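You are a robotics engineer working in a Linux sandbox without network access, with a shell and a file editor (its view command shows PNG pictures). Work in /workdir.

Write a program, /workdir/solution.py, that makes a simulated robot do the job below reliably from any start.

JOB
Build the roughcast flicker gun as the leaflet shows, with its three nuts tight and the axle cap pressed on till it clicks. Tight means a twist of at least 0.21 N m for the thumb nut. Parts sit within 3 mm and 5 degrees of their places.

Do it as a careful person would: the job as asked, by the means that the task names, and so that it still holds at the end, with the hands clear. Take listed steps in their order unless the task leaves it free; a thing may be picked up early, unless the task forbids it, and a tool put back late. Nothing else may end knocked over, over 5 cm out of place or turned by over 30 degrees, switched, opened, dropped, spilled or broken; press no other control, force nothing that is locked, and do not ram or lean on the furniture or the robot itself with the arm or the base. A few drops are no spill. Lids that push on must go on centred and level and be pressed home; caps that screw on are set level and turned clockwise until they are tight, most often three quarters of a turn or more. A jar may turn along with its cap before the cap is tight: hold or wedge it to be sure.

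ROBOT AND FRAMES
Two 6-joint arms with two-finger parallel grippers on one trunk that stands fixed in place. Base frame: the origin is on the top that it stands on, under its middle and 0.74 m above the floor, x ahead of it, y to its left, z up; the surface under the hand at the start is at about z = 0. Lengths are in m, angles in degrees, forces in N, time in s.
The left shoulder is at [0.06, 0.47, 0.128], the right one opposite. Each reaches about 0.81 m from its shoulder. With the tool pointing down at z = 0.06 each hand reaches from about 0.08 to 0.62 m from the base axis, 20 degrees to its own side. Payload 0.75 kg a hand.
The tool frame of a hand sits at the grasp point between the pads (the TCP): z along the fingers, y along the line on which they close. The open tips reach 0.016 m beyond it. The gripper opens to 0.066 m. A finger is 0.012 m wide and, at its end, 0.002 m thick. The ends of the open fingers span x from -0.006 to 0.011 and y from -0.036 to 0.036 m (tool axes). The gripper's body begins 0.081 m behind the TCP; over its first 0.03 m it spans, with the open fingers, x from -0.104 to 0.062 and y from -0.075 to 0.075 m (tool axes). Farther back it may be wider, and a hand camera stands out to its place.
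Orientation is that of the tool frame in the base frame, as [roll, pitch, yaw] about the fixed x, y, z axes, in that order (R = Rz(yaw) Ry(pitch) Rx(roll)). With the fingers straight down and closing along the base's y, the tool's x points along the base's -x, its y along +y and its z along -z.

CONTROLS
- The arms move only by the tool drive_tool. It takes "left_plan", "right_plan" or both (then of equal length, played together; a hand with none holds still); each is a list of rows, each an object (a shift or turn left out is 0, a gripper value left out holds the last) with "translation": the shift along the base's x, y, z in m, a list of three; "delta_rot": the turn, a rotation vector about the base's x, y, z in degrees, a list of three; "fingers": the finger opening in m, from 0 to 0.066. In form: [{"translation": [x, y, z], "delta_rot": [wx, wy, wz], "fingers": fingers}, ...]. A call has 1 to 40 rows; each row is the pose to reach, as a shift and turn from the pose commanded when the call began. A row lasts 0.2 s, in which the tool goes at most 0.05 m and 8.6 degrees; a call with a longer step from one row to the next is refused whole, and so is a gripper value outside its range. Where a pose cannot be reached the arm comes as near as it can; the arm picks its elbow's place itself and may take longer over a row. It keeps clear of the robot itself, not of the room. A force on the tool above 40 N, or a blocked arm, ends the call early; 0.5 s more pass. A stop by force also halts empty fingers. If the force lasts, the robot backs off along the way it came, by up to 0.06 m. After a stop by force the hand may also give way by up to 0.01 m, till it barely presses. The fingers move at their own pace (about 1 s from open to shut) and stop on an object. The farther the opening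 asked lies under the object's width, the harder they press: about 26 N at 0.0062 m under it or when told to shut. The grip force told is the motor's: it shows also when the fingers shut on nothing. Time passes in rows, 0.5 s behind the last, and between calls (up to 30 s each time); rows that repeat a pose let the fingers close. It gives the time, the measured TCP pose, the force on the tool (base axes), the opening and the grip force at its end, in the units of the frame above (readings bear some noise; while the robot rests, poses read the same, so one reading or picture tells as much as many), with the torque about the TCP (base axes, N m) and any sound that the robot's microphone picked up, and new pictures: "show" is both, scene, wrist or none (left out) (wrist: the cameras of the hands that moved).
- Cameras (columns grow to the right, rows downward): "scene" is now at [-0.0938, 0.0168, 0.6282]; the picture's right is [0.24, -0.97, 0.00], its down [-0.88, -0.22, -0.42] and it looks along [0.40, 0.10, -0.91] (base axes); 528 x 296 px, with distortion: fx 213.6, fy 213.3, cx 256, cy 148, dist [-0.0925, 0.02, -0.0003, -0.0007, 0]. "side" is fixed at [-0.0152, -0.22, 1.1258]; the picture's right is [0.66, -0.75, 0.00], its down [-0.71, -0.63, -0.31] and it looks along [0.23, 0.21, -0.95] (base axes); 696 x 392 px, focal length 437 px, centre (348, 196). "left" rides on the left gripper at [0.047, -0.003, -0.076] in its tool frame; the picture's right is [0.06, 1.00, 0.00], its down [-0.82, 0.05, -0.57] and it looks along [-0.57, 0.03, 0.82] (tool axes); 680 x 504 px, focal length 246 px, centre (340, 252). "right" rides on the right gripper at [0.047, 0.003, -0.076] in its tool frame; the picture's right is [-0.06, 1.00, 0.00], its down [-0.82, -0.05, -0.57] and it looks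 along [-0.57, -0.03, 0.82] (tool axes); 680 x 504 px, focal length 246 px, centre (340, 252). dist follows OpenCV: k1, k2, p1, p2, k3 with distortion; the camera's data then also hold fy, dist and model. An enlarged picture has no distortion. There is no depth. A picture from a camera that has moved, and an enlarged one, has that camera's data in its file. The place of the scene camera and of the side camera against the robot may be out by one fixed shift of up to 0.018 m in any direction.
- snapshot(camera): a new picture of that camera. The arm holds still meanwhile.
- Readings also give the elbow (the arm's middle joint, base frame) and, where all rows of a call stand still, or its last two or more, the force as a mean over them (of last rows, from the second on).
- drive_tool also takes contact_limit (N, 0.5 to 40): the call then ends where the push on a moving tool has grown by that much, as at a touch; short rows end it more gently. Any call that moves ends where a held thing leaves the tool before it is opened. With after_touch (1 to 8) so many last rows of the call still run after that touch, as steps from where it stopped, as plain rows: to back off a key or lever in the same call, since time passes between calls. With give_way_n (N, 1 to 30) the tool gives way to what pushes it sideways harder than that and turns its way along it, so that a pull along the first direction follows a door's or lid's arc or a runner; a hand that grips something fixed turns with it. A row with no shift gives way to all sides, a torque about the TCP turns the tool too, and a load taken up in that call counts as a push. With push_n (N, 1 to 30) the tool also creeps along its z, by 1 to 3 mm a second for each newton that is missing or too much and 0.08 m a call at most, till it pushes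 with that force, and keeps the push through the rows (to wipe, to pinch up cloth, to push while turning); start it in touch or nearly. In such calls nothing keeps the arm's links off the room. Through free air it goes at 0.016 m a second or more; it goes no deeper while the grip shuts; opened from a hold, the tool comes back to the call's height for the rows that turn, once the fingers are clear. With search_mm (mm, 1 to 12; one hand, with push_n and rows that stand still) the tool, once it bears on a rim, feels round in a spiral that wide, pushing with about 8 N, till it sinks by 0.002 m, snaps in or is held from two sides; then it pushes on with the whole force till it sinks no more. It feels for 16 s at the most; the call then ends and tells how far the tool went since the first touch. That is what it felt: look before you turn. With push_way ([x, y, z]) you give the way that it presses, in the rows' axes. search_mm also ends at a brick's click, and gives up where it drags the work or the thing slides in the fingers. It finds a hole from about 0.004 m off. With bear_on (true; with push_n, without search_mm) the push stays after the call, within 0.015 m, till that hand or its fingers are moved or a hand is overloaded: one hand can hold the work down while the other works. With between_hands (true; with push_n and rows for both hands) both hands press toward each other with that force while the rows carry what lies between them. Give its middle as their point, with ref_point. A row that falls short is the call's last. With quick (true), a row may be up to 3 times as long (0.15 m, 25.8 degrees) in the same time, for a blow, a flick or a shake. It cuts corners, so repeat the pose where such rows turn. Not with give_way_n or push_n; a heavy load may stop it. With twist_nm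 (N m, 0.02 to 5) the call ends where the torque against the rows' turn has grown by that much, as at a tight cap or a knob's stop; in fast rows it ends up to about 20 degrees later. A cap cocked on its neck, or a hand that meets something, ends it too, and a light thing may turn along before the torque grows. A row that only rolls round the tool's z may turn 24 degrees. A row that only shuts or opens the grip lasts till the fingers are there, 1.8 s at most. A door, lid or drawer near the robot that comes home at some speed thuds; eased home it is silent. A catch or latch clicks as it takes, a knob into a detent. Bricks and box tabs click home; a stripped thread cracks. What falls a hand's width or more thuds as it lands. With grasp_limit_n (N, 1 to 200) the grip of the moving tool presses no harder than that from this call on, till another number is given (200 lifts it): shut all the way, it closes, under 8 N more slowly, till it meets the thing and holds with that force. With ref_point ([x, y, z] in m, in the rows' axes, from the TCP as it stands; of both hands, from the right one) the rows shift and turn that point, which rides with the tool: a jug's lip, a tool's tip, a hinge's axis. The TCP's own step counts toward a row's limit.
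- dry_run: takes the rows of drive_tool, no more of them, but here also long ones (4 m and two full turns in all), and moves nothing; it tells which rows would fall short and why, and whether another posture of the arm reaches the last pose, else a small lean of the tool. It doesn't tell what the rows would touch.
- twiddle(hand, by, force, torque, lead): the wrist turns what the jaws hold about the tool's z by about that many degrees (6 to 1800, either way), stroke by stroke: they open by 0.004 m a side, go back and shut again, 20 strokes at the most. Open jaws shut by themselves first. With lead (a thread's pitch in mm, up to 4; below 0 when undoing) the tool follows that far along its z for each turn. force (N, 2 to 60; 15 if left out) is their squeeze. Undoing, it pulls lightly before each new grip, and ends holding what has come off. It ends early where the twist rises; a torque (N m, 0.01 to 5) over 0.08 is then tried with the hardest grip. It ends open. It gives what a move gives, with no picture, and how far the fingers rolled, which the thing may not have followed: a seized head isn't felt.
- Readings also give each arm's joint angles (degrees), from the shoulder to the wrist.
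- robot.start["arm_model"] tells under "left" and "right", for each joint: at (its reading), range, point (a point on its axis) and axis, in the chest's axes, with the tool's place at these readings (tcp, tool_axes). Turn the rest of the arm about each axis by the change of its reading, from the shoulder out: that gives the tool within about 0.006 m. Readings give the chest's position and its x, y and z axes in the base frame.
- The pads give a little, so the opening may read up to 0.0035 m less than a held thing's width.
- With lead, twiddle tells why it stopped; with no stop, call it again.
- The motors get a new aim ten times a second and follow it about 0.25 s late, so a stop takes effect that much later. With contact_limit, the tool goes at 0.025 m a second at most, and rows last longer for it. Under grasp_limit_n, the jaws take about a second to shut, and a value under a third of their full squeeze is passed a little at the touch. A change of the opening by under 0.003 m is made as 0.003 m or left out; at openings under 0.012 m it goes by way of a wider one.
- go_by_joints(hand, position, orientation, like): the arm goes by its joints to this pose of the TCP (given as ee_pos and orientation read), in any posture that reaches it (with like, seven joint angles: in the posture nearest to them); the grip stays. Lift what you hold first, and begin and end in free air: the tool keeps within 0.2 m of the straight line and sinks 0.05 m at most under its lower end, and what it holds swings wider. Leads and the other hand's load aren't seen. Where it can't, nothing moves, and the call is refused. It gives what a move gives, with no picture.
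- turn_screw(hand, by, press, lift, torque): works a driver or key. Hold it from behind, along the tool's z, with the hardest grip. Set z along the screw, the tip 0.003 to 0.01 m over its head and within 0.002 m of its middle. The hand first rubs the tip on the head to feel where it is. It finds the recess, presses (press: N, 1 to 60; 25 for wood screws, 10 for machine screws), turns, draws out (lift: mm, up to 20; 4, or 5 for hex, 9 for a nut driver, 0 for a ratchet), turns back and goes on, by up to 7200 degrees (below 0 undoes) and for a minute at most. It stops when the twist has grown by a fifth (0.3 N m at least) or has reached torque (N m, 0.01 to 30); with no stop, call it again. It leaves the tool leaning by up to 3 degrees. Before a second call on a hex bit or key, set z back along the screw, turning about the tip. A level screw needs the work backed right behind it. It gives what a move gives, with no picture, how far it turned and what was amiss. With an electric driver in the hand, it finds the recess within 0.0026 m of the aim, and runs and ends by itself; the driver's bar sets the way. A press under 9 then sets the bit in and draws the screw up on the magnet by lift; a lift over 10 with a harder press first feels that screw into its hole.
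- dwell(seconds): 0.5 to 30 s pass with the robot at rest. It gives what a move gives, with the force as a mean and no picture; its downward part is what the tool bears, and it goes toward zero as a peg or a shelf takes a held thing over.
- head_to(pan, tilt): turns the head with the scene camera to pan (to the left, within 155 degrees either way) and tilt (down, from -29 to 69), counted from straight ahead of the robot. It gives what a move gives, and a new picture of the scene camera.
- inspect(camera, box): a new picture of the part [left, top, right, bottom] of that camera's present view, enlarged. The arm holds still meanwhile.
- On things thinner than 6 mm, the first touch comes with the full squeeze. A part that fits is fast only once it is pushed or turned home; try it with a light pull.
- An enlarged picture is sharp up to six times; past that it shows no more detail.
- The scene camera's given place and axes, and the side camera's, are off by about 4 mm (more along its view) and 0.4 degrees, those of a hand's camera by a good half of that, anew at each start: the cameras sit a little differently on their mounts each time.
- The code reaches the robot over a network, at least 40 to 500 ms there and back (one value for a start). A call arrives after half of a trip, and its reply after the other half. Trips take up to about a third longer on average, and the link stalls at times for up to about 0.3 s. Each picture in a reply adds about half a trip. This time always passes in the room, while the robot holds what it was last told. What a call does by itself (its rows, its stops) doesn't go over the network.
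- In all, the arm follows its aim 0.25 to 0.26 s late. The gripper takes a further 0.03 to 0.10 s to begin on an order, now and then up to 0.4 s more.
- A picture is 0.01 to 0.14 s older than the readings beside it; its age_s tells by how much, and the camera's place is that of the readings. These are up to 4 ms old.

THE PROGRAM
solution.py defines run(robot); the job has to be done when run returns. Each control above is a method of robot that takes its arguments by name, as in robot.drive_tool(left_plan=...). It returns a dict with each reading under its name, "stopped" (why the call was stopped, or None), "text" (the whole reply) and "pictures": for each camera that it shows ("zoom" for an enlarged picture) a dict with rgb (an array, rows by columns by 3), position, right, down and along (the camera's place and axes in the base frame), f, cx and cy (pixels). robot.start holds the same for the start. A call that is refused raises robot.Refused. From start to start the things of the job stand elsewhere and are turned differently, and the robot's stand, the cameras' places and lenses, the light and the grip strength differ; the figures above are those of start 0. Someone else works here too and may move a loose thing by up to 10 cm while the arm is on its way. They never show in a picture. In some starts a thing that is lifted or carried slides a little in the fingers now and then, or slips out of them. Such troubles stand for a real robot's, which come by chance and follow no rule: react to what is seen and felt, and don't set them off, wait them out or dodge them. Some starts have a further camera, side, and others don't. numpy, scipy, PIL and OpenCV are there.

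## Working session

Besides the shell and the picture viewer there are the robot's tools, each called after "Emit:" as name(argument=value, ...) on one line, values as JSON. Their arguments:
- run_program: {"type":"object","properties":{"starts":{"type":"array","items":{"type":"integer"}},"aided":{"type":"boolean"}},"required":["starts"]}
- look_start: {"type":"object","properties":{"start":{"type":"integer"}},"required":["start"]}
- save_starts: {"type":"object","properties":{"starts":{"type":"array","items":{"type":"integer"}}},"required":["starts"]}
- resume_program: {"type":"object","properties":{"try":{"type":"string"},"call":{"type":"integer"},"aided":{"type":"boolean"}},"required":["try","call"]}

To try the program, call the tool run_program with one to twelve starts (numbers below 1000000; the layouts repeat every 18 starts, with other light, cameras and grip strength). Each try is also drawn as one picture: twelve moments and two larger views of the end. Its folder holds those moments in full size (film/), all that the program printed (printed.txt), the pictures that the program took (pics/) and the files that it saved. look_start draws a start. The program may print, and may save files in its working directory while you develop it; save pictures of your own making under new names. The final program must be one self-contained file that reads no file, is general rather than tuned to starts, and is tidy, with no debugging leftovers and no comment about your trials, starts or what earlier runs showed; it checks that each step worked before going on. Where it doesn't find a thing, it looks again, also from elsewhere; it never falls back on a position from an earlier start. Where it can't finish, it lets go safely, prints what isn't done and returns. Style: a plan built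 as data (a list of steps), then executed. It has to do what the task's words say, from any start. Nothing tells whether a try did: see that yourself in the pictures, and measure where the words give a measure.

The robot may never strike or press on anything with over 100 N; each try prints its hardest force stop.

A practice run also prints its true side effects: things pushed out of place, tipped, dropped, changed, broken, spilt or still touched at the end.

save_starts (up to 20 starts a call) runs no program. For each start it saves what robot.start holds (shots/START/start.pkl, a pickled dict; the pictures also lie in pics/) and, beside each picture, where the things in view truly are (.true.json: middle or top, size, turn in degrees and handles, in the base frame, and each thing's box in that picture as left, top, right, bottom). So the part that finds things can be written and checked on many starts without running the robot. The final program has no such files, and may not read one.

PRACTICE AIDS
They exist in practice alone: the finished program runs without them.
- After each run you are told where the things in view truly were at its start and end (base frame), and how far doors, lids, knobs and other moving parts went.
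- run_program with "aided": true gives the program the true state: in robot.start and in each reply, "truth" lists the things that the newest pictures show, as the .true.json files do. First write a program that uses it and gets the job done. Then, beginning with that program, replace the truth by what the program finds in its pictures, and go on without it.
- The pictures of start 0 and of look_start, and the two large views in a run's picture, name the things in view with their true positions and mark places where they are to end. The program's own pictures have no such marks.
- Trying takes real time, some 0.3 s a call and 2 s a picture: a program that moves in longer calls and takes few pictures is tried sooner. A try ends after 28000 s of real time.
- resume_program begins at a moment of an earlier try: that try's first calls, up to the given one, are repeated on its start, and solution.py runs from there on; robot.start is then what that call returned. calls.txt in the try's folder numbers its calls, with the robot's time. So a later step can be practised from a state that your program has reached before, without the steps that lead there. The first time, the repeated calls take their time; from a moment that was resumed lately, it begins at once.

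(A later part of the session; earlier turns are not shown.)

```bash
cd /workdir && cat src/g_space.py src/h_grips.py
```

```text
# ---------------------------------------------------------------- free space

PAD = np.array([2.5, 0, 11])
STAND_RADIUS, GUARD_RADIUS = 82.0, 108.0


def hand_points(width):
    jaws = [finger.skin[::2] + (0, side * width / 2, 0) for finger, side in zip(FINGERS, (1, -1))]
    return np.concatenate(jaws + [PALM.skin, THROAT.skin])


class Space:
    """What an arm has to keep clear of: things, walls and its own stand."""

    def __init__(self, arm, things, walls):
        self.arm, self.walls = arm, np.array(walls)
        self.tree = cKDTree(np.concatenate([t.points for t in things]), balanced_tree=False, compact_nodes=False)

    def gap(self, q, points, enough=20.0):
        """The least distance from the arm, with these points riding on its tool, to anything but the table."""
        if not ((q > JOINT_LOW) & (q < JOINT_HIGH)).all():
            return -np.inf
        elbow, wrist, _ = links(self.arm.side, q)
        tool, radius = self.arm.flaws.tool(q), np.where(abs(points[:, 0]) > 36, STAND_RADIUS, GUARD_RADIUS)
        limb, points = np.linspace(elbow, wrist, 10), apply(tool, points)
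        corner = SHOULDER[self.arm.side][:2] + polar(300 * np.sin(np.radians(q[1])), q[0])
        stand = (norm(points[:, :2] - SHOULDER[self.arm.side][:2], axis=1) - radius)[points[:, 2] < 190].min(initial=np.inf)
        wall = (self.walls - np.r_[points[:, :2], limb[:, :2] + 40, [corner + 40]].max(0)).min()
        rough = min(stand, wall, PALM.bottom(tool) - 2,
                    self.tree.query(limb, distance_upper_bound=enough + 45)[0].min() - 45, points[:, 2].min() + enough - 1)
        return min(rough, self.tree.query(points, distance_upper_bound=enough)[0].min(), enough)

    def route(self, start, goal, points, margin=12.0):
        """Postures that lead to the goal with the margin to spare."""
        side, flaws, rng = self.arm.side, self.arm.flaws, np.random.default_rng(0)
        ends = [(q, min(self.gap(q, points), apply(flaws.tool(q), points)[:, 2].min(), margin) - 1) for q in (start, goal)]

        def leg(a, b, step):
            count = int(span(a, b) / step) + 1
            return sweep(side, a, b, np.arange(1, count + 1) / count)

        def free(a, b):
            way = leg(a, b, 14)
            if not abs(np.diff([a, *way, b], axis=0)).max() < 15:
                return False
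            for q in rng.permutation(way):
                near = min([margin] + [gap + 0.1 * span(q, end) for end, gap in ends])
                if self.gap(q, points, margin) < near or apply(flaws.tool(q), points)[:, 2].min() < near:
                    return False
            return True

        def through(*vias):
            return np.concatenate([leg(a, b, 38) for a, b in itertools.pairwise((start, *vias, goal))])

        if free(start, goal):
            return through()
        vias, out, back = [], [], []
        shares = np.r_[np.zeros(12), np.ones(12), rng.random(26)]
        for share, spread in itertools.product(shares, (0.3, 0.5, 0.8, 1.1, 1.4, 1.8)):
            tool = flaws.tool(sweep(side, start, goal, [share])[0])
            tool[:3, 3] += rng.normal((0, 0, 90), 55) * spread
            q = flaws.solve(self.arm.leant(tool))
            if tool[2, 3] > 60 and self.gap(q, points, margin + 5) >= margin + 5:
                vias.append((q, min(tool[2, 3], 300)))
        for q, z in sorted(vias, key=lambda via: span(start, via[0], goal)):
            leaves, arrives = free(start, q), free(q, goal)
            if leaves and arrives:
                return through(q)
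            out, back = out + [(q, z)] * leaves, back + [(q, z)] * arrives
        pairs = [(span(start, a, b, goal) - 4 * min(za, zb), a, b) for (a, za), (b, zb) in itertools.product(out, back)]
        for _, a, b in sorted(pairs, key=lambda pair: pair[0])[:400]:
            if free(a, b):
                return through(a, b)
        raise Trouble('no free way for the %s arm' % side)
# ---------------------------------------------------------------- ways to hold the parts

Grip = namedtuple('Grip', 'width spots tilts best_tilt symmetry play')
Hold = namedtuple('Hold', 'cost arm thing pose grip backing spin drop')
ROUND = range(0, 360, 15)
LEANS = (-30, -20, -10, 0, 10, 20, 30, 40, 45)
STEEP = (-130, -90, -60, -40, 50, 60, 75, 90, 140)


def around(heights, headings=ROUND):
    """Spots for the fingertips on a part's axis: x, y, z and the heading of the tool."""
    return [(0, 0, z, heading) for z in heights for heading in headings]


GRIPS = {
    'shaft': Grip(13.6, around((95, 115, 135), range(0, 360, 90)), (10, 20, 30, 40), 25, 90, 0.2),
    'wheel': Grip(32, around((10.5,)), LEANS, 5, 90, 2),
    'spacer': Grip(30, around((3,)), LEANS, 5, 15, 0.01),
    'handle': Grip(29, around((76, 60)), (0, 10, 20, 30, 45), 20, 15, 0.01),
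    'bar': Grip(13.6, around((99, 85)), LEANS[3:], 15, 15, 0.01),
    'hood': Grip(1.8, [(*polar(66.1, a), 93, a + s) for a in range(165, 271, 15) for s in (90, 270)], LEANS, 0, 360, 2),
    'plate': Grip(36, around((9,)), LEANS, 5, 360, 2),
    'nut': Grip(27, around((3,), range(15, 360, 30)), LEANS, 0, 30, 3),
    'crank': Grip(30, around((8,)), LEANS, 5, 360, 2),
    'cap': Grip(20, around((4,)), LEANS, 0, 15, 0.01),
}


def grip_pose(spot, tilt):
    """The tool in a part's frame, with the lowest corner of its fingers at the spot's height."""
    t = np.radians(tilt)
    return shift(*spot[:3]) @ shift(z=5 * abs(np.cos(t)) + 5 * abs(np.sin(t))) @ pointing(spot[3], tilt) @ shift(*-PAD)


def raised(T, heights):
    return np.array([shift(z=h) @ T for h in heights])


def strain(arm, poses):
    """How awkward these tool poses are for an arm; infinite where it cannot take them."""
    q = arm.flaws.solve(np.asarray(poses))
    if not ((q > JOINT_LOW + 3) & (q < JOINT_HIGH - 2)).all() or q[:, 2].min() < 24 or np.ptp(q, axis=0).max() > 60:
        return np.inf
    over = np.maximum([(45 - q[:, 2]) / 12, (35 - q[:, 4]) / 15, (abs(q[:, 5]) - 120) / 50, (-50 - q[:, 1]) / 30], 0)
    return ((over ** 2).sum(0) + (q[:, 3] / 45) ** 2 + abs(q[:, 5]) / 400).max()


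Step = namedtuple('Step', 'name action kind at seat guide top mouths wiggle', defaults=[None] * 6 + [4])
HOVER, LIFT = 24.0, 50.0


class Bench:
    """What is known of the table, and plans for taking the parts and placing them."""

    def __init__(self, arms, things, walls):
        self.arms, self.things, self.walls = arms, things, walls
        self.rng = np.random.default_rng(0)

    def all(self, state, kind=None):
        return [t for t in self.things if t.state == state and kind in (None, t.kind)]

    @property
    def frame(self):
        return self.all('fitted', 'frame')[0]

    def space(self, arm, *ignored):
        return Space(arm, [t for t in self.things if t not in ignored and t.state != 'held'], self.walls)

    def seat(self, step, spin=0.0):
        """Where a part is to end. What goes on the shaft follows the shaft."""
        frame = self.frame.pose
        if step.guide != 'shaft':
            return upright(*apply(frame, (*step.at, 0))[:2], step.seat, yaw_of(frame) + spin)
        top = self.all('fitted', 'shaft')[0].pose @ shift(z=SHAFT_TOP - BASE_TOP)
        return upright(*top[:2, 3], step.seat, yaw_of(frame) + wrap(yaw_of(top) - yaw_of(frame), 90) + spin)

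    def shift_gun(self, old, new):
        """Slides the frame and all that is on it over the table, as some pose on it is seen to have changed."""
        spin = yaw_of(new @ inv(old))
        change = upright(*(new - turn('z', spin) @ old)[:2, 3], 0, spin)
        for thing in self.all('fitted'):
            thing.pose = change @ thing.pose

    def choose(self, thing, seat, top, whim=0.0):
        """The best hold to take a thing, carry it over the height `top` and lower it toward a seat, or None.

        Whim adds chance to the choice, so that a hold that has failed need not come again.
        """
        spec, rise = GRIPS[thing.kind], top + HOVER - seat[2, 3]
        drops = np.r_[np.arange(0, rise - HOVER, 6), rise - 10, rise + 10]
        open_hand, tight_hand = hand_points(min(spec.width + 26, OPEN)), hand_points(spec.width + 4)
        closing_hand = np.concatenate([hand_points(spec.width + spare) for spare in (0, 9, 18)])
        spaces = {arm: (self.space(arm, thing), self.space(arm)) for arm in self.arms}
        poses, tilts, leeway = [thing.pose], spec.tilts, 18
        if thing.fallen:
            tilts, leeway = STEEP, 18 if top > PIN_TOP else 60
            if thing.kind in ('handle', 'bar', 'spacer'):
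                poses.append(thing.pose @ shift(z=thing.shape.high[2]) @ turn('x', 180))

        def grip(end, spot, tilt):
            """The tool in the part's frame, drawn back as far as the fingertips would else scrape the table."""
            T = grip_pose(spot, tilt)
            return T @ shift(z=-np.clip(1.3 * (2.5 - FINGERS[0].bottom(poses[end] @ T)), 0, 7))

        def take_strain(arm, end, spot, tilt):
            tool = poses[end] @ grip_pose(spot, tilt)
            return strain(arm, raised(tool, (0, LIFT))) if tilt_of(tool) > 115 else np.inf

        @functools.cache
        def put_strain(arm, spot, tilt):
            return strain(arm, raised(seat @ grip_pose(spot, tilt), (max(rise - 100, 0), rise + 10)))

        @functools.cache
        def take_room(arm, end, spot, tilt):
            tool, (others, everything) = poses[end] @ grip(end, spot, tilt), spaces[arm]
            for reach in (45, 65, 85, 110) if apply(tool, open_hand)[:, 2].min() > 0.5 else ():
                back = unit((0, 0, 1) - tool[:3, 2]) * reach
                if everything.gap(arm.flaws.solve(shift(*back) @ tool), open_hand) > 9:
                    way = [shift(*back * k / 3) @ tool for k in range(3)] + [shift(z=LIFT) @ tool]
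                    way = arm.flaws.solve(np.array(way))
                    gap = min(others.gap(way[0], closing_hand) + 1, *(others.gap(q, open_hand) for q in way))
                    return (((20 - gap) / 9) ** 2 if gap > 3 else np.inf), shift(*back)
            return np.inf, None

        @functools.cache
        def put_room(arm, spot, tilt):
            reached = np.inf
            for drop, q in zip(drops[::-1], arm.flaws.solve(raised(seat @ grip_pose(spot, tilt), drops[::-1]))):
                if spaces[arm][0].gap(q, tight_hand, 6) < 2.8:
                    break
                reached = drop
            return (reached / 25 if reached <= max(min(rise - HOVER - 20, 75), 0) else np.inf), reached

        options, best = [], None
        for arm, end, spot, tilt in itertools.product(spaces, range(len(poses)), spec.spots, tilts):
            first = take_strain(arm, end, spot, tilt) + ((tilt - spec.best_tilt) / leeway) ** 2 + whim * self.rng.random()
            for spin in range(0, 360, spec.symmetry) if first < np.inf else ():
                turned = (*spot[:3], (spot[3] + spin) % 360)
                options.append((first + put_strain(arm, turned, tilt), arm, end, spot, turned, tilt))
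        for cost, arm, end, spot, turned, tilt in sorted(options, key=lambda o: o[0]):
            least = best.cost if best else np.inf
            if cost >= least:
                break
            if cost + put_room(arm, turned, tilt)[0] < least:
                (a, backing), (b, drop) = take_room(arm, end, spot, tilt), put_room(arm, turned, tilt)
                if cost + a + b < least:
                    spin = turned[3] - spot[3]
                    best = Hold(cost + a + b, arm, thing, poses[end], grip(end, spot, tilt), backing, spin, drop)
        return best

    def spare_places(self, thing, lying=False):
        """Free poses on the table for a thing, those within easy reach first."""
        spec, points = GRIPS[thing.kind], thing.shape.skin[::3]
        others = cKDTree(np.concatenate([t.points for t in self.things if t is not thing])[:, :2])
        yaws = yaw_of(self.frame.pose) + (np.arange(0, 360, 45) if lying or spec.symmetry == 360 else np.zeros(1))
        options = []
        for x, y, yaw in itertools.product(range(120, 521, 40), range(-280, 281, 40), yaws):
            pose = upright(x, y, 0, yaw) @ (LOOKS[thing.kind].lying if lying else np.eye(4))
            room = others.query(apply(pose, points)[:, :2], distance_upper_bound=70)[0].min()
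            if room > 25:
                options.append((np.hypot(x - 220, y / 1.5) - 3 * min(room, 70), pose))
        return [pose for _, pose in sorted(options, key=lambda o: o[0])]

    def place_for(self, arm, thing, place, load):
        """A spare place on which an arm can stand the thing that it holds, or else lay it."""
        space = self.space(arm)
        for lying in (False, True)[:1 if LOOKS[thing.kind].lying is None else 2]:
            for spare, spin in itertools.product(self.spare_places(thing, lying), range(0, 360, GRIPS[thing.kind].symmetry)):
                tools = raised(spare @ turn('z', spin) @ inv(place), (2, 40))
                if strain(arm, tools) < 2 and all(space.gap(q, load) > 8 for q in arm.flaws.solve(tools)):
                    return spare @ turn('z', spin)
        raise Trouble('there is no room to put the %s down' % thing.kind)

    def detour(self, thing, step, later, limit, whim):
        """A hold and a spare place that bring a thing to where the bench `later` has a hold for its step.

        None if there are none, or if the two holds together would be no better than one that costs `limit`.
        """
        best, least = None, limit - 1.5
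        for lying in (False, True)[:1 + thing.fallen]:
            found = 0
            for place in () if best else self.spare_places(thing, lying)[:60]:
                double = Thing(thing.kind, place)
                then = Bench(self.arms, [t for t in later.things if t is not thing] + [double], self.walls)
                second = then.choose(double, then.seat(step), step.top)
                first = second and second.cost < least and self.choose(thing, place, place[2, 3] + 10, whim)
                if first:
                    found += 1
                    if first.cost + second.cost < least:
                        best, least = (first, place @ turn('z', first.spin)), first.cost + second.cost
                if found == 4:
                    break
        return best

    def ahead(self, steps):
        """The bench as it will be after these steps."""
        left = [t for t in self.things if t.state != 'loose' or all(s.kind != t.kind for s in steps)]
        later = Bench(self.arms, left, self.walls)
        for step in steps:
            later.things.append(Thing(step.kind, later.seat(step)))
            later.things[-1].state = 'fitted'
        return later
```

```bash
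cd /workdir && cat src/i_worker.py
```

```text
# ---------------------------------------------------------------- looking, taking and letting go

GATE = np.array([0.9, 1.0, 0.8, 0.9, -0.9, 1.2])
FULL_GRIP, FIRM_GRIP, LIGHT_GRIP = 200, 23, 14
STANDS = [(STAND, shift(*at[:2])) for at in SHOULDER.values()]


def apart(kind, a, b):
    """How far two poses of a part differ: the shift, and the turn as far as it shows."""
    middle = SHAPES[kind].middle
    spin = wrap(yaw_of(inv(a) @ b), GRIPS[kind].symmetry) if GRIPS[kind].symmetry > 30 else 0
    return norm(apply(a, middle) - apply(b, middle)), max(abs(spin), tilt_of(inv(a) @ b))


class Worker:
    """Finds parts, takes them and puts them down.

    `held` tells for an arm what it holds, and where in its tool frame. `clues` tells where a kind of part last
    went missing, `hints` where the head saw something like it, and `ghosts` which finds came to nothing.
    """

    def __init__(self, robot):
        self.rig = Rig(robot)
        self.arms, self.held, self.clues, self.hints, self.ghosts = list(self.rig.arms.values()), {}, {}, {}, []
        self.bench = Bench(self.arms, [Thing('post', np.eye(4))], [high for _, high in TABLE])

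    def part(self, arm):
        return arm.tool @ self.held[arm][1]

    def carry(self, arm, pose):
        """The tool's pose that brings what it holds to a pose."""
        return pose @ inv(self.held[arm][1])

    def load(self, arm):
        """The points that ride on an arm's tool."""
        if arm not in self.held:
            return hand_points(arm.width)
        thing, place = self.held[arm]
        return np.r_[hand_points(arm.width), apply(place, thing.shape.skin[::3])]

    def covers(self, arm, *ignored):
        for holder, (thing, _) in self.held.items():
            thing.pose = self.part(holder)
        return arm.body() + [t.body for t in self.bench.things if t not in ignored and t.kind not in ('post', 'leaflet')]

    def travel(self, arm, goal):
        """Goes round everything to a pose or a posture."""
        goal = arm.flaws.solve(goal) if goal.ndim == 2 else goal
        if np.isnan(goal).any():
            raise Trouble('the %s arm cannot reach a pose' % arm.side)
        arm.regain()
        arm.play(self.bench.space(arm).route(arm.goal, goal, self.load(arm)), 45, rest=1)

    def park(self, *arms):
        for arm in arms:
            if abs(arm.goal - self.rig.rest(arm.side)).max() > 1:
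                self.travel(arm, self.rig.rest(arm.side))

    def rise(self, arm):
        """Draws the hand and its load up, clear of the gun if they are near it."""
        tool, points = arm.tool, apply(arm.tool, self.load(arm))
        near = points[norm(points[:, :2] - self.bench.frame.pose[:2, 3], axis=1) < 130]
        height = max(AXLE_TOP + 12 - near[:, 2].min(initial=np.inf), 120 - tool[2, 3], 15)
        goal = shift(z=height) @ tool
        if arm not in self.held:
            goal = arm.leant(shift(*-tool[:3, 2] * 10) @ shift(z=-10) @ goal)
        arm.move(goal, 15, free=False, rest=1)

    def look_around(self):
        self.park(*self.arms)
        self.locate_gun(self.arms[0])
        self.hints = survey(self.rig.overview(), self.bench.things, STANDS, self.ghosts)

    def forget(self, thing, pose):
        self.bench.things.remove(thing)
        self.clues[thing.kind] = apply(pose, thing.shape.middle)[:2]

    def disown(self, thing):
        self.forget(thing, thing.pose)
        self.ghosts.append(thing)

    def search(self, kind):
        """Looks for a part from the hands, first near its last place and where the head cannot see."""
        bodies = STANDS + [t.body for t in self.bench.things]
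        spots = table_points(20).reshape(-1, 3) + (0, 0, 5)
        reach = np.min([norm(spots[:, :2] - at[:2], axis=1) for at in SHOULDER.values()], 0)
        spots = spots[(reach > GUARD_RADIUS) & (reach < 680) & (norm(spots, axis=1) > 70)]
        worth = 1.03 - np.mean([self.rig.head_view(self.rig.lens).clear(spots + d, bodies) for d in circle(10, 0, n=4)], 0)
        worth *= np.where((abs(spots[:, :2] - (350, 0)) < (290, 470)).all(1), 1, 0.05)
        for known, radius, weight in (self.clues, 150, 1), (self.hints, 40, 30):
            worth += weight * np.exp(-(norm(spots[:, :2] - known.get(kind, np.inf), axis=1) / radius) ** 2)
        places = []
        for arm, x, y, swing in itertools.product(self.arms, range(100, 600, 80), range(-80, 681, 80), (-50, 0, 50)):
            q = self.rig.posture(arm.side, x, y, 215, swing, 10 if x < 400 else 25)
            if q[2] > 30 and self.bench.space(arm).gap(q, hand_points(OPEN)) >= 20:
                view = arm.glance(q)
                seen = view.clear(spots, bodies + arm.jaws(arm.flaws.tool(q), OPEN), 20)
                places.append((arm, q, seen & (unit(view.pose[:3, 3] - spots)[:, 2] > 0.72)))
        for _ in range(10):
            arm, q, seen = max(places, key=lambda place: worth @ place[2])
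            worth[seen] *= 0.02
            self.park(*(other for other in self.arms if other is not arm))
            arm.grip(OPEN)
            self.travel(arm, q)
            survey(arm.overview(), self.bench.things, STANDS + arm.jaws(), self.ghosts)
            TRACE('search', kind, arm.side, arm.tool)
            if self.bench.all('loose', kind):
                return
        self.ghosts.clear()
        raise Trouble('no %s is to be seen' % kind)

    def sight(self, arm, thing, doubt, spot=None, wide=None, rivals=()):
        """Fits a thing in a wide picture of the hand's camera and in one enlarged on it, or on a spot of it.

        Rivals are other poses that it may have. What is loose has to rest on the table.
        """
        views, covers, doubt = [wide or arm.look()], self.covers(arm, thing), np.array(doubt)
        loose = thing.state == 'loose'

        def seek():
            near, far = (fit(thing.shape, thing.pose, doubt * k, views, covers, spot) for k in (1, 3))
            return far if far.merit > near.merit + 0.05 else near

        def rating(found):
            return found.merit - 0.15 * loose * abs(thing.shape.bottom(found.pose) - thing.shape.bottom(thing.pose))

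        rough = seek()
        points = thing.shape.hull if spot is None else np.r_[circle(14, -10), circle(14, 8)] + spot
        points = apply(rough.pose if rough.likely else thing.pose, points)
        if views[0].shows(points).mean() > 0.3:
            views.append(arm.look(points))
        if thing.kind == 'hood':
            views.append(self.rig.head_look(points))
        found = best_of(seek(), fit(thing.shape, rough.pose, np.minimum(doubt, 6 * rough.spread + 0.3), views, covers, spot))
        aside = apply(found.pose - thing.pose, thing.shape.middle)[:2] * (loose and found.likely)
        for pose in rivals if loose or not found.sure else ():
            pose, steep = shift(*aside) @ pose, abs(pose[2, :3])
            spread = np.r_[2.5 - 2 * steep, 0.7 + 8 * steep] if loose else np.array((3, 3, 3, 6, 6, doubt[5]))
            other = fit(thing.shape, fit(thing.shape, pose, spread, views, covers).pose, spread / 3, views, covers)
            if (other.sure or loose and other.likely) and rating(other) > rating(found) + 0.08:
                found = other
        TRACE('sight', thing, found, views, covers)
        return found

    def locate_gun(self, arm):
        """Lets the head see whether the gun has slid, and seeks it on the whole table if it is gone."""
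        gun = self.bench.all('fitted')
        mark, covers = (self.bench.all('fitted', 'plate') + [self.bench.frame])[0], self.covers(arm, *gun)

        def near(pose, *doubts):
            for d in doubts:
                riders = [(t.shape, pose @ inv(mark.pose) @ t.pose) for t in gun if t is not mark]
                found = fit(mark.shape, pose, (d, d, 0.3, 0.05, 0.05, d / 1.5), [view], covers + riders)
                pose = found.pose
            return found

        view = self.rig.head_look(apply(mark.pose, mark.shape.hull))
        found = best_of(near(mark.pose, 2), near(mark.pose, 8, 2))
        TRACE('sight', mark, found, [view], self.covers(arm, mark))
        if not found.likely:
            view, rests = self.rig.overview(), [upright(0, 0, mark.pose[2, 3], yaw) for yaw in ANY_WAY]
            finds = [near(T, 5, 2) for T in itertools.islice(scan(view, mark.kind, rests, 5, [], covers), 3)]
            found = best_of(found, *(f for f in finds if f.sure and f.seen > 0.4))
            TRACE('gun sought', found.pose, found.merit, found.seen)
        if found.likely:
            self.bench.shift_gun(mark.pose, found.pose)

    def take(self, hold):
        arm, thing, spec = hold.arm, hold.thing, GRIPS[hold.thing.kind]
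        self.park(*(other for other in self.arms if other is not arm))
        thing.pose = hold.pose
        arm.grip(min(spec.width + 26, OPEN))
        self.travel(arm, hold.backing @ thing.pose @ hold.grip)
        standing = 4, 4, 0.8, 0.4, 0.4, YAW_DOUBT.get(thing.kind, 3)
        found = self.sight(arm, thing, (3, 3, 3, 2, 2, standing[5]) if thing.askew else standing, rivals=thing.tumbles())
        if not found.likely:
            self.disown(thing)
            raise Trouble('the %s is not where it was' % thing.kind)
        spin = yaw_of(inv(hold.pose) @ found.pose)
        thing.pose = found.pose @ turn('z', wrap(spin, spec.symmetry) - spin)
        if max(apart(thing.kind, hold.pose, found.pose)) > 9:
            raise Moved('the %s has moved' % thing.kind)
        aim = tool = thing.pose @ hold.grip
        for gain in (0.8, 0.6, 0):
            arm.move(shift(*hold.backing[:3, 3] * 0.4) @ aim, 12)
            arm.move(aim, 8, free=False, rest=1)
            miss = untwist(inv(tool) @ arm.tool)[:3]
            TRACE('at grip', gain, miss)
            if abs(miss[::2]).max() < 2.5:
                break
            aim = aim @ shift(*-gain * np.clip(miss, -5, 5))
        if norm((arm.tool - tool)[:3, 3]) > 6.5:
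            raise Trouble('the hand does not get to the %s' % thing.kind)
        arm.grip(0, grasp_limit_n=FULL_GRIP)
        TRACE('shut', arm.width, untwist(inv(tool) @ arm.tool))
        if not -4.5 < arm.width - spec.width < 4.5:
            arm.grip(min(max(arm.width, spec.width) + 20, OPEN))
            raise Trouble('the fingers did not close on the %s' % thing.kind)
        thing.state, self.held[arm] = 'held', (thing, inv(arm.tool) @ thing.pose)
        arm.move(shift(z=LIFT) @ tool, 12, rest=1)
        if thing.shape.bottom(hold.pose) > 20:
            self.rise(arm)
        try:
            self.inspect_held(arm)
        except Trouble:
            if thing.shape.bottom(hold.pose) < 10 and arm.width > 0.5 * spec.width:
                arm.move(tool, 6, free=False, contact_limit=12)
                self.release(arm, found.pose, 'loose')
            raise

    def inspect_held(self, arm, wide=None):
        thing, place = self.held[arm]
        if arm.width < 0.6 * GRIPS[thing.kind].width - 2:
            raise Lost('the %s is not in the hand' % thing.kind)
        pads = arm.tool @ shift(*PAD)
        slid = [pads @ turn('y', angle) @ shift(*-PAD) @ place for angle in range(-48, 49, 12)]
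        slid += [shift(z=-sunk) @ arm.tool @ place for sunk in (10, 20, 30) if thing.shape.high[2] > 2 * sunk]
        found = self.sight(arm, thing, (1.5, 1.5, 1.5, 2, 2, GRIPS[thing.kind].play), wide=wide, rivals=slid)
        if not found.likely:
            raise Trouble('the %s is not seen in the hand' % thing.kind)
        self.held[arm] = thing, inv(arm.tool) @ found.pose
        TRACE('in hand', arm.width, untwist(inv(place) @ self.held[arm][1]))

    def release(self, arm, pose, state):
        thing = self.held.pop(arm)[0]
        thing.pose, thing.state = pose, state
        arm.grip(GRIPS[thing.kind].width + 12)

    def put_down(self, arm, place):
        """Puts the held part on the table."""
        thing = self.held[arm][0]
        self.travel(arm, self.carry(arm, shift(z=30) @ place))
        with contextlib.suppress(Trouble):
            self.inspect_held(arm)
        arm.move(self.carry(arm, shift(z=10) @ place), 8, free=False)
        arm.move(self.carry(arm, shift(z=-3) @ place), 4, free=False, rest=1)
        self.release(arm, place, 'loose')
        self.rise(arm)
        found = self.sight(arm, thing, (2, 2, 1, 0.5, 0.5, GRIPS[thing.kind].play), rivals=thing.tumbles())
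        if found.likely:
            thing.pose = found.pose

    def free_hands(self):
        """Brings both arms to rest with nothing in them."""
        for arm in self.arms:
            if abs(arm.goal - self.rig.rest(arm.side)).max() > 1:
                self.rise(arm)
            if arm in self.held:
                self.put_down(arm, self.bench.place_for(arm, *self.held[arm], self.load(arm)))
        self.park(*self.arms)
```

```bash
cd /workdir && cat src/j_job.py
```

```text
# ---------------------------------------------------------------- the job

TIGHT, SNUG, ATTEMPTS = 0.32, 0.26, 16
NUT_OPENING, NUT_GATE = 52, GATE * (0.4, 1, 1, 0.4, 1, 1)


class Job(Worker):
    """The actions that the steps of the plan name."""

    def __init__(self, robot):
        super().__init__(robot)
        self.whim = 0.0

    @property
    def clicked(self):
        return 'snap' in self.rig.heard or 'click' in self.rig.heard

    def do(self, step):
        upset = False
        for attempt in range(ATTEMPTS):
            try:
                self.whim = min(attempt, 8)
                if upset and self.bench.all('fitted'):
                    self.free_hands()
                    self.look_around()
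                return getattr(self, step.action)(step)
            except Exception as trouble:
                print('%s: %s' % (step.name, trouble))
                TRACE('TROUBLE', step.name, trouble)
                upset = not isinstance(trouble, Moved)
                if isinstance(trouble, Lost):
                    self.forget_held()
        raise Trouble('it failed %d times' % ATTEMPTS)

    def forget_held(self):
        for arm in list(self.held):
            self.forget(self.held[arm][0], self.part(arm))
            del self.held[arm]

    def get_ready(self, step):
        view = self.rig.prepare()
        self.bench.walls = find_walls(view)
        survey(view, self.bench.things, STANDS)
        if not self.bench.all('fitted'):
            raise Trouble('the frame is not to be seen')

    def find(self, step):
        """Makes sure that a loose part of a kind is known: the head looks again, and then the hands do."""
        if not self.bench.all('loose', step.kind):
            self.look_around()
        if not self.bench.all('loose', step.kind):
            self.search(step.kind)

    def stage(self, step):
        """Moves a part aside now if the gun would be in the way of taking it when its turn comes."""
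        turn_of = next(k for k, s in enumerate(PLAN) if s.kind == step.kind and s.action == 'mount')
        later = self.bench.ahead([s for s in PLAN[:turn_of] if s.action == 'mount'])
        for thing in self.bench.all('loose', step.kind):
            hold = later.choose(thing, later.seat(PLAN[turn_of]), PLAN[turn_of].top)
            if not hold or hold.cost > 5:
                self.bring(thing, PLAN[turn_of], later, hold.cost if hold else np.inf)

    def bring(self, thing, step, later, limit):
        way = self.bench.detour(thing, step, later, limit, self.whim)
        TRACE('detour', thing.kind, limit, way and (way[0].arm.side, way[0].cost, way[1]))
        if way:
            self.take(way[0])
            self.put_down(way[0].arm, way[1])
        return bool(way)

    def pick(self, step):
        """Takes a part for a step; one that no single hold brings to its seat is first put somewhere handier."""
        def best_hold():
            seat = self.bench.seat(step)
            holds = [self.bench.choose(t, seat, step.top, self.whim) for t in self.bench.all('loose', step.kind)]
            return min(filter(None, holds), key=lambda hold: hold.cost, default=None)

        self.find(step)
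        hold = best_hold()
        for _ in range(3):
            thing, cost = (hold.thing, hold.cost) if hold else (self.bench.all('loose', step.kind)[0], np.inf)
            if cost < 5 + self.whim or not self.bring(thing, step, self.bench, cost):
                break
            hold = best_hold()
        if not hold:
            self.disown(thing)
            self.search(step.kind)
            raise Moved('there is no way to take it')
        TRACE('==', step.name, hold.arm.side, hold.cost, hold.thing.pose, hold.grip, hold.spin, hold.drop)
        self.take(hold)
        return hold

    def find_guide(self, arm, step, hover, shunned):
        """Looks at the held part, and at the tip that it is to go over from a place where nothing hides that."""
        thing, place = self.held[arm]
        if step.guide is None:
            self.travel(arm, hover)
            self.inspect_held(arm)
            return True
        if step.guide == 'shaft':
            guide = self.bench.all('fitted', 'shaft')[0]
            spot, doubt = (0, 0, SHAFT_TOP - BASE_TOP), (1.5, 1.5, 0.5, 0.3, 0.3, 4)
        elif step.guide == 'frame':
            guide, spot, doubt = self.bench.frame, (*step.at, step.mouths[0]), (2, 2, 0.5, 0.1, 0.1, 1)
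        else:
            guide = Thing(step.guide, self.bench.frame.pose @ shift(*step.at))
            spot, doubt = (0, 0, step.top), (1.5, 1.5, 0.5, 0.01, 0.01, 0.01)
        ring = apply(guide.pose, np.r_[circle(10, 0, n=8), circle(10, -12, n=8)] + spot)
        space, load, options = self.bench.space(arm), self.load(arm), []
        for radius, angle in itertools.product((0, 20, 35, 50, 70, 100), range(0, 360, 30)):
            tool = shift(*polar(radius, angle)) @ hover
            cost = strain(arm, [tool]) + radius / 25 + 5 * sum(norm((tool - other)[:3, 3]) < 30 for other in shunned)
            if cost < np.inf:
                seen = arm.glance(arm.flaws.solve(tool)).clear(ring, arm.jaws(tool) + [(thing.shape, tool @ place)], 25)
                options.append((cost - 12 * seen.mean(), tool))
        tool = next((T for _, T in sorted(options, key=lambda o: o[0]) if space.gap(arm.flaws.solve(T), load) > 10), hover)
        self.travel(arm, tool)
        shunned.append(tool)
        wide = arm.look()
        self.inspect_held(arm, wide)
        found = self.sight(arm, guide, doubt, spot, wide)
        if found.likely and guide.kind == 'shaft':
            self.bench.shift_gun(shift(*apply(guide.pose, spot)), shift(*apply(found.pose, spot)))
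            guide.pose = found.pose
        elif found.likely:
            self.bench.shift_gun(guide.pose @ shift(*spot), found.pose @ shift(*spot))
        return found.likely

    def enter(self, arm, mouth, wiggle, free):
        """Lowers the held part through a mouth. Where it meets the rim it wiggles and tries again.

        A free part is sent deeper each time; one that is on its guide already is stirred round instead.
        """
        def at(z, aside=(0, 0), roll=0):
            return arm.flaws.solve(self.carry(arm, shift(*aside, z) @ mouth)) + (0, 0, 0, 0, 0, wiggle * roll)

        for depth in (7, 9.5, 12) if free else (7, 7, 7):
            ways = [[at(1), at(-3), at(1 - depth)], [at(-depth, roll=s) for s in (1, -1, 1, -1, 0)]]
            for radius in () if free else (3, 4, 5):
                ways.append([at(-6, polar(radius, 45 * k), (-1) ** k) for k in range(9)] + [at(-7)])
            arm.play([at(13) - GATE] * free + [at(13), at(9), at(5)], free=free)
            TRACE('above', untwist(inv(mouth) @ self.part(arm)))
            for way in ways:
                arm.play(way, free=False)
                TRACE('peck', untwist(inv(mouth) @ self.part(arm)), arm.force)
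                if (self.part(arm) - mouth)[2, 3] < -3.5 - (not free):
                    return True
            arm.play([at(4), at(14)], free=False)
        return False

    def lower(self, arm, seat, drop, mouth):
        """Lets the held part down its guide to a height over its seat; tells whether it is safely on."""
        for _ in range(2):
            reply = arm.move(self.carry(arm, shift(z=drop - 1) @ seat), 5, free=False, contact_limit=12)
            TRACE('down', untwist(inv(seat) @ self.part(arm)), arm.force, reply['stopped'])
            miss = (self.part(arm) - seat)[:3, 3]
            if miss[2] < drop + 4 or not reply['stopped']:
                break
        return miss[2] < max(drop + 6, mouth - seat[2, 3] - 12) and norm(miss[:2]) < 4.5

    def thread(self, step, hold):
        """Brings the held part over its guide and down it. Gives the seat."""
        arm, shunned = hold.arm, []
        for _ in range(5):
            self.locate_gun(arm)
            hover = self.carry(arm, shift(z=step.top + HOVER - step.seat) @ self.bench.seat(step, hold.spin))
            if not self.find_guide(arm, step, hover, shunned):
                continue
            seat = self.bench.seat(step, hold.spin)
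            arm.move(self.carry(arm, shift(z=step.top + 12 - step.seat) @ seat), 15)
            mouths = raised(seat, np.subtract(step.mouths, step.seat))
            if all(self.enter(arm, mouth, step.wiggle, k == 0) for k, mouth in enumerate(mouths)):
                seat = upright(*seat[:3, 3], yaw_of(self.bench.frame.pose) + hold.spin)
                if self.lower(arm, seat, hold.drop, step.mouths[-1]):
                    return seat
            arm.move(self.carry(arm, shift(z=step.top + HOVER - step.seat) @ seat), 10, free=False)
        raise Trouble('it does not go on')

    def mount(self, step):
        hold = self.pick(step)
        arm, self.rig.heard = hold.arm, ''
        try:
            seat, placed = self.thread(step, hold), True
        except Lost:
            seat, placed = self.bench.seat(step, hold.spin), False
        if placed and step.kind == 'cap':
            self.push(arm, self.carry(arm, seat), 33)
        self.release(arm, seat, 'fitted')
        self.rise(arm)
        self.check_seat(step, arm, hold, placed)

    def check_seat(self, step, arm, hold, placed):
        """Sees that a part is on its seat. One that was placed there and cannot be made out must not turn up elsewhere."""
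        thing = hold.thing
        seat, hanging = thing.pose, raised(thing.pose, np.arange(12, step.top - step.seat, 10))
        found = self.sight(arm, thing, (1, 1, 2, 0.5, 0.5, GRIPS[step.kind].play), rivals=hanging)
        miss = (found.pose - seat)[:3, 3]
        TRACE('seated', step.name, apart(step.kind, seat, found.pose), found.merit)
        if found.likely and norm(miss) < 6:
            if found.sure and step.kind in ('shaft', 'nut', 'cap'):
                thing.pose = found.pose
        elif found.sure and miss[2] > 6:
            thing.pose, thing.state = found.pose, 'loose'
            raise Trouble('the %s hangs above its seat' % step.kind)
        else:
            self.forget(thing, hold.pose)
            self.look_around()
            if not placed or sum(t.kind == step.kind for t in self.bench.things) == LOOKS[step.kind].count:
                raise Trouble('the %s is not on its seat' % step.kind)
            self.bench.things.append(thing)

    def push(self, arm, tool, depth):
        """Pushes the cap down from a pose of the tool, harder and harder, till it clicks."""
        for z in range(4, depth, 4):
            last = self.clicked
            reply = arm.play([arm.flaws.solve(shift(z=-z) @ tool)], 3, free=False)
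            TRACE('press', z, untwist(inv(tool) @ arm.tool), arm.force, self.rig.heard)
            if last or reply['stopped']:
                break
        arm.move(tool, 8, free=False)

    def over(self, point, height):
        """The arm that stands most upright over a point of the gun, and its tool's pose that far above the point."""
        options = []
        for arm in self.arms:
            heading = np.degrees(np.arctan2(*(point - SHOULDER[arm.side])[1::-1]))
            tool = arm.leant(shift(*point) @ pointing(heading) @ shift(z=-height), height)
            options.append((180 - tilt_of(tool) + strain(arm, [tool]) + abs(arm.tool - tool)[:3, 3].max() / 200, arm, tool))
        return min(options, key=lambda o: o[0])[1:]

    def press(self, step):
        """Presses the cap with the shut fingertips, unless it has clicked already."""
        if self.clicked:
            return
        cap = self.bench.all('fitted', 'cap')[0]
        arm, tool = self.over(apply(cap.pose, (0, 0, cap.shape.high[2])), 16)
        tool = tool @ shift(x=-3)
        self.park(*(other for other in self.arms if other is not arm))
        self.travel(arm, arm.leant(shift(z=25) @ tool))
        arm.grip(0)
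        arm.move(shift(z=4) @ tool, 6, rest=1)
        self.push(arm, tool, 45)
        self.rise(arm)
        if not self.clicked:
            raise Trouble('no click was heard')

    def straddle(self, arm, nut, roll):
        """Sets the open fingers round a nut on its rod, the wrist's axis through it and as upright as the reach allows."""
        arm.play([arm.goal], fingers=NUT_OPENING, rest=1, free=False)
        arm.play([arm.goal - NUT_GATE], free=False)
        arm.regain()
        arm.roll(roll - NUT_GATE[5] - arm.goal[5])
        found = self.sight(arm, nut, (1.5, 1.5, 1.5, 0.2, 0.2, 7))
        if found.likely:
            self.bench.shift_gun(shift(*nut.pose[:3, 3]), shift(*found.pose[:3, 3]))
            nut.pose = upright(*found.pose[:3, 3], yaw_of(found.pose))
        posture = np.r_[arm.flaws.solve(self.nut_grip(arm, nut))[:5], roll]
        for _ in range(3):
            arm.play([posture - NUT_GATE, posture], rest=1)
            TRACE('regrip', untwist(inv(arm.flaws.tool(posture)) @ arm.tool)[:3], 180 - tilt_of(arm.tool))
            if norm((arm.tool - arm.flaws.tool(posture))[:3, 3]) < 2.5:
                break

    @staticmethod
    def clasp(arm, squeeze):
        arm.grip(0, grasp_limit_n=squeeze)
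        if abs(arm.width - GRIPS['nut'].width) > 4.5:
            raise Trouble('the fingers did not close on the nut')

    @staticmethod
    def nut_grip(arm, nut):
        middle = apply(nut.pose, (0, 0, 9))
        heading = np.degrees(np.arctan2(*(middle - SHOULDER[arm.side])[1::-1]))
        tool = arm.leant(shift(*middle) @ pointing(heading) @ shift(z=-9.5), 9.5)
        return tool @ shift(z=(tilt_of(tool) - 180) / 5)

    def screw(self, step):
        """Runs a nut down with whole strokes of the wrist, then tightens it till it is found tight, or twice snug."""
        rod_top = apply(self.bench.frame.pose, (*step.at, ROD_TOP))
        nut = min(self.bench.all('fitted', 'nut'), key=lambda t: norm(t.pose[:3, 3] - rod_top))
        arm, idle, twists, last = self.over(rod_top, 0)[0], [], [0], np.inf
        self.park(*(other for other in self.arms if other is not arm))
        arm.grip(NUT_OPENING)
        self.travel(arm, arm.leant(shift(z=45) @ self.nut_grip(arm, nut)))
        arm.move(self.nut_grip(arm, nut), 10, free=False)
        try:
            for _ in range(16):
                self.straddle(arm, nut, -165)
                height, usual = nut.pose[2, 3] - step.seat, np.median(idle or [0.1])
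                near, stalled, last = height < 1.8 * PITCH, last - height < 0.3 * PITCH, height
                self.clasp(arm, FIRM_GRIP if near else LIGHT_GRIP)
                if self.stroke(arm, nut, near, usual) and not stalled:
                    idle.append(arm.torque)
                elif near:
                    twists.append(self.tighten(arm, nut, usual))
                    if twists[-1] > TIGHT or min(twists[-2:]) > SNUG:
                        print('%s: it bears %.2f N m' % (step.name, twists[-1]))
                        return
        finally:
            arm.grip(NUT_OPENING)
            self.rise(arm)
        raise Trouble('the nut does not get tight')

    @staticmethod
    def stroke(arm, nut, near, idle):
        """Turns the wrist to its end, bit by bit near the nut's seat; tells whether the nut ran freely."""
        for end in range(-110, 166, 55) if near else [165]:
            start = arm.q[5]
            reply = arm.roll(end - arm.goal[5], 8.5 if near else 23.5, twist_nm=0.16 if near else 0.35)
            nut.pose = nut.pose @ turn('z', start - arm.q[5])
            TRACE('stroke', arm.q[5], arm.torque, arm.width, arm.force, bool(reply['stopped']))
            if abs(arm.width - GRIPS['nut'].width) > 4.5:
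                raise Trouble('the nut slid out of the fingers')
            if reply['stopped'] or arm.torque > idle + 0.16:
                return False
        return True

    def tighten(self, arm, nut, idle):
        """Turns by small steps with the hardest grip; gives the twist that the nut bore, beyond the idle one."""
        self.straddle(arm, nut, -35)
        self.clasp(arm, FULL_GRIP)
        twists = []
        for _ in range(14):
            arm.roll(4)
            twists.append(arm.torque - idle)
            TRACE('tighten', '%.2f' % arm.torque)
            if min(twists[-2:]) > TIGHT and len(twists) > 1:
                return min(twists[-2:])
        return sorted(twists)[-3]

    def finish(self, step):
        self.park(*self.arms)

    def let_go(self):
            self.free_hands()
        for arm in list(self.held):
                arm.move(shift(z=-apply(arm.tool, self.load(arm))[:, 2].min()) @ arm.tool, 5, free=False, contact_limit=8)
                self.release(arm, self.part(arm), 'loose')
                self.rise(arm)


AXLE, ON_SHAFT, ON_ROD = (0, 0), ('shaft', AXLE_TOP, [SHAFT_TOP]), ('rod', ROD_TOP, [ROD_TOP])
PLAN = [
    Step('calibrate and look over the table', 'get_ready'),
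    *(Step('find the ' + kind, 'find', kind) for kind in ('shaft', 'bar', 'handle', 'hood', 'crank')),
    Step('bring the crank within reach', 'stage', 'crank'),
    Step('square shaft', 'mount', 'shaft', AXLE, 4, 'frame', AXLE_TOP, [AXLE_TOP]),
    Step('first wheel', 'mount', 'wheel', AXLE, 7, *ON_SHAFT),
    Step('first spacer', 'mount', 'spacer', AXLE, 25, *ON_SHAFT),
    Step('second wheel', 'mount', 'wheel', AXLE, 37, *ON_SHAFT),
    Step('second spacer', 'mount', 'spacer', AXLE, 55, *ON_SHAFT),
    Step('third wheel', 'mount', 'wheel', AXLE, 67, *ON_SHAFT),
    Step('third spacer', 'mount', 'spacer', AXLE, 85, *ON_SHAFT),
    Step('fourth wheel', 'mount', 'wheel', AXLE, 97, *ON_SHAFT),
    Step('handle', 'mount', 'handle', ROD_A, 4, 'frame', ROD_TOP, [ROD_TOP, THREAD_END]),
    Step('flicker bar', 'mount', 'bar', PIN_D, 4, 'frame', PIN_TOP + 20, [PIN_TOP]),
    Step('hood', 'mount', 'hood', AXLE, 4, None, AXLE_TOP, [ROD_TOP, THREAD_END], wiggle=1.2),
    Step('upper plate', 'mount', 'plate', AXLE, 117, None, AXLE_TOP, [SHAFT_TOP, ROD_TOP], wiggle=2),
    Step('set on the first nut', 'mount', 'nut', ROD_A, 129, *ON_ROD),
    Step('tighten the first nut', 'screw', 'nut', ROD_A, 121),
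    Step('set on the second nut', 'mount', 'nut', ROD_B, 129, *ON_ROD),
    Step('tighten the second nut', 'screw', 'nut', ROD_B, 121),
    Step('set on the third nut', 'mount', 'nut', ROD_C, 129, *ON_ROD),
    Step('tighten the third nut', 'screw', 'nut', ROD_C, 121),
    Step('crank', 'mount', 'crank', AXLE, 143, *ON_SHAFT),
    Step('axle cap', 'mount', 'cap', AXLE, 160, 'axle', AXLE_TOP, [AXLE_TOP]),
    Step('press the cap home', 'press'),
    Step('take the hands away', 'finish'),
]


def run(robot):
    job = Job(robot)
    for k, step in enumerate(PLAN):
        try:
            job.do(step)
        except Exception as trouble:
            job.let_go()
            print('Stopped at "%s": %s. Not done: %s.' % (step.name, trouble, ', '.join(s.name for s in PLAN[k:])))
            return
    print('The flicker gun is built.')
```

```bash
cd /workdir && python3 dev/build.py && cmp solution.py /tmp/final_b.py; cat dev/build.py; cat dev/full.py; cat dev/drop.py; cat dev/lay.py; ls dev runs 2>/dev/null | head -80; ls
```

```text
# python3 dev/build.py body.py : library + dev logger + test body -> solution.py
import sys,glob
src='\n\n'.join(open(f).read().rstrip('\n')+'\n' for f in sorted(glob.glob('/workdir/src/*.py')))
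if len(sys.argv)==1:
    src=''.join(l for l in src.splitlines(True) if not l.lstrip().startswith('TRACE('))
    assert 'TRACE' not in src
else:
    src+='\n\n'+open('/workdir/dev/logger.py').read()+'\n'+open(sys.argv[1]).read()
open('/workdir/solution.py','w').write(src)
compile(src,'solution.py','exec')
def go(r): steps(Job(r))
GROUPS=[('shaft','spacer','plate','cap'),('bar','wheel','nut','crank'),('handle','hood','nut','cap')]
def go(r):
    seed=int(abs(r.start['left_ee_pos'][0])*1e4+abs(r.start['right_ee_pos'][1])*1e4+r.start['pictures']['left']['rgb'].sum())
    rng=np.random.default_rng(seed); todo=set(GROUPS[seed%3]); job=Job(r); call=job.rig.call
    def hooked(name,**kw):
        for arm,(thing,_) in job.held.items():
            rows=kw.get(arm.side+'_plan')
            if rows and len(rows)>=12 and thing.kind in todo and PLAN[DEV['k']].action=='mount' and np.linalg.norm(rows[-1]['translation'])>0.12:
                k=int(rng.integers(0,0.35*len(rows))); todo.remove(thing.kind)
                rows[k]['fingers']=(arm.width+12)/1000; rows[k+5]['fingers']=0.0
                TRACE('TROUBLE (test drop)',thing.kind,k,len(rows))
        return call(name,**kw)
    job.rig.call=hooked
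    steps(job)
def go(r):
    job=Job(r); steps(job,0,5); b=job.bench
    seed=int(r.start['pictures']['left']['rgb'].sum()); rng=np.random.default_rng(seed)
    def tryout(self,step):
        for t in [t for t in b.all('loose',step.kind) if t in others]: t.state='fixed'
        hold=self.pick(step); arm=hold.arm
        self.put_down(arm,b.place_for(arm,*self.held[arm],self.load(arm))); self.free_hands()
        print('  upright again',step.kind,fmt(hold.thing.pose))
    Job.tryout=tryout
    for kind in ('nut','spacer','cap'):
        job.do(Step('find','find',kind))
        thing=b.all('loose',kind)[0]; others=[t for t in b.all('loose',kind) if t is not thing]
        places=b.spare_places(thing,True); hold=None
        for k in rng.permutation(min(len(places),400))[:60]:
            place=places[k]
            spec=GRIPS[kind]; GRIPS[kind]=spec._replace(tilts=(-40,50,55,60))
            hold=b.choose(thing,place,place[2,3]+10); GRIPS[kind]=spec
            if hold: break
        if not hold: print('cannot lay',kind); continue
        try:
            job.take(hold); job.put_down(hold.arm,place@turn('z',hold.spin)); job.free_hands()
        except Trouble as e:
            print('laying',kind,e); job.forget_held() if isinstance(e,Lost) else None; job.free_hands(); job.look_around(); continue
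        print('laid',kind,fmt(thing.pose)); TRACE('LAID',kind,thing.pose)
        b.things.remove(thing); job.look_around()
        print('  head finds',[fmt(t.pose) for t in b.all('loose',kind) if t not in others],job.hints.get(kind))
        for t in others: t.state='fixed'
        job.do(Step('retake '+kind,'tryout',kind,ROD_C,129,*ON_ROD))
dev:
base0.py
build.py
dims.py
drop.py
dry.py
end.py
full.py
lay.py
lg.py
logger.py
look.py
meas.py
mont.py
nuts.py
old_job.txt
ortho.py
pics.py
reg004.pkl
reg5.py
sets.py
show.py
slips.py
steps.py
t.sh
tr.py
truth.py
views2.pkl

runs:
002_start2
003_start2
004_start2
005_start2
006_start2
007_start2
008_start0
008_start2
008_start5
008_start9
009_start5
010_start5
011_start5
012_start5
013_start5
014_start5
015_start5
016_start5
017_start5
018_start5
019_start5
020_start5
021_start5
022_start5
023_start5
024_start5
025_start5
026_start18
026_start19
026_start20
026_start21
026_start22
026_start23
026_start24
026_start25
026_start26
027_start18
027_start19
027_start20
027_start21
027_start22
027_start24
027_start26
027_start27
027_start28
027_start29
027_start30
027_start31
028_start32
028_start33
dev
pics
runs
shots
solution.py
src
start0
```

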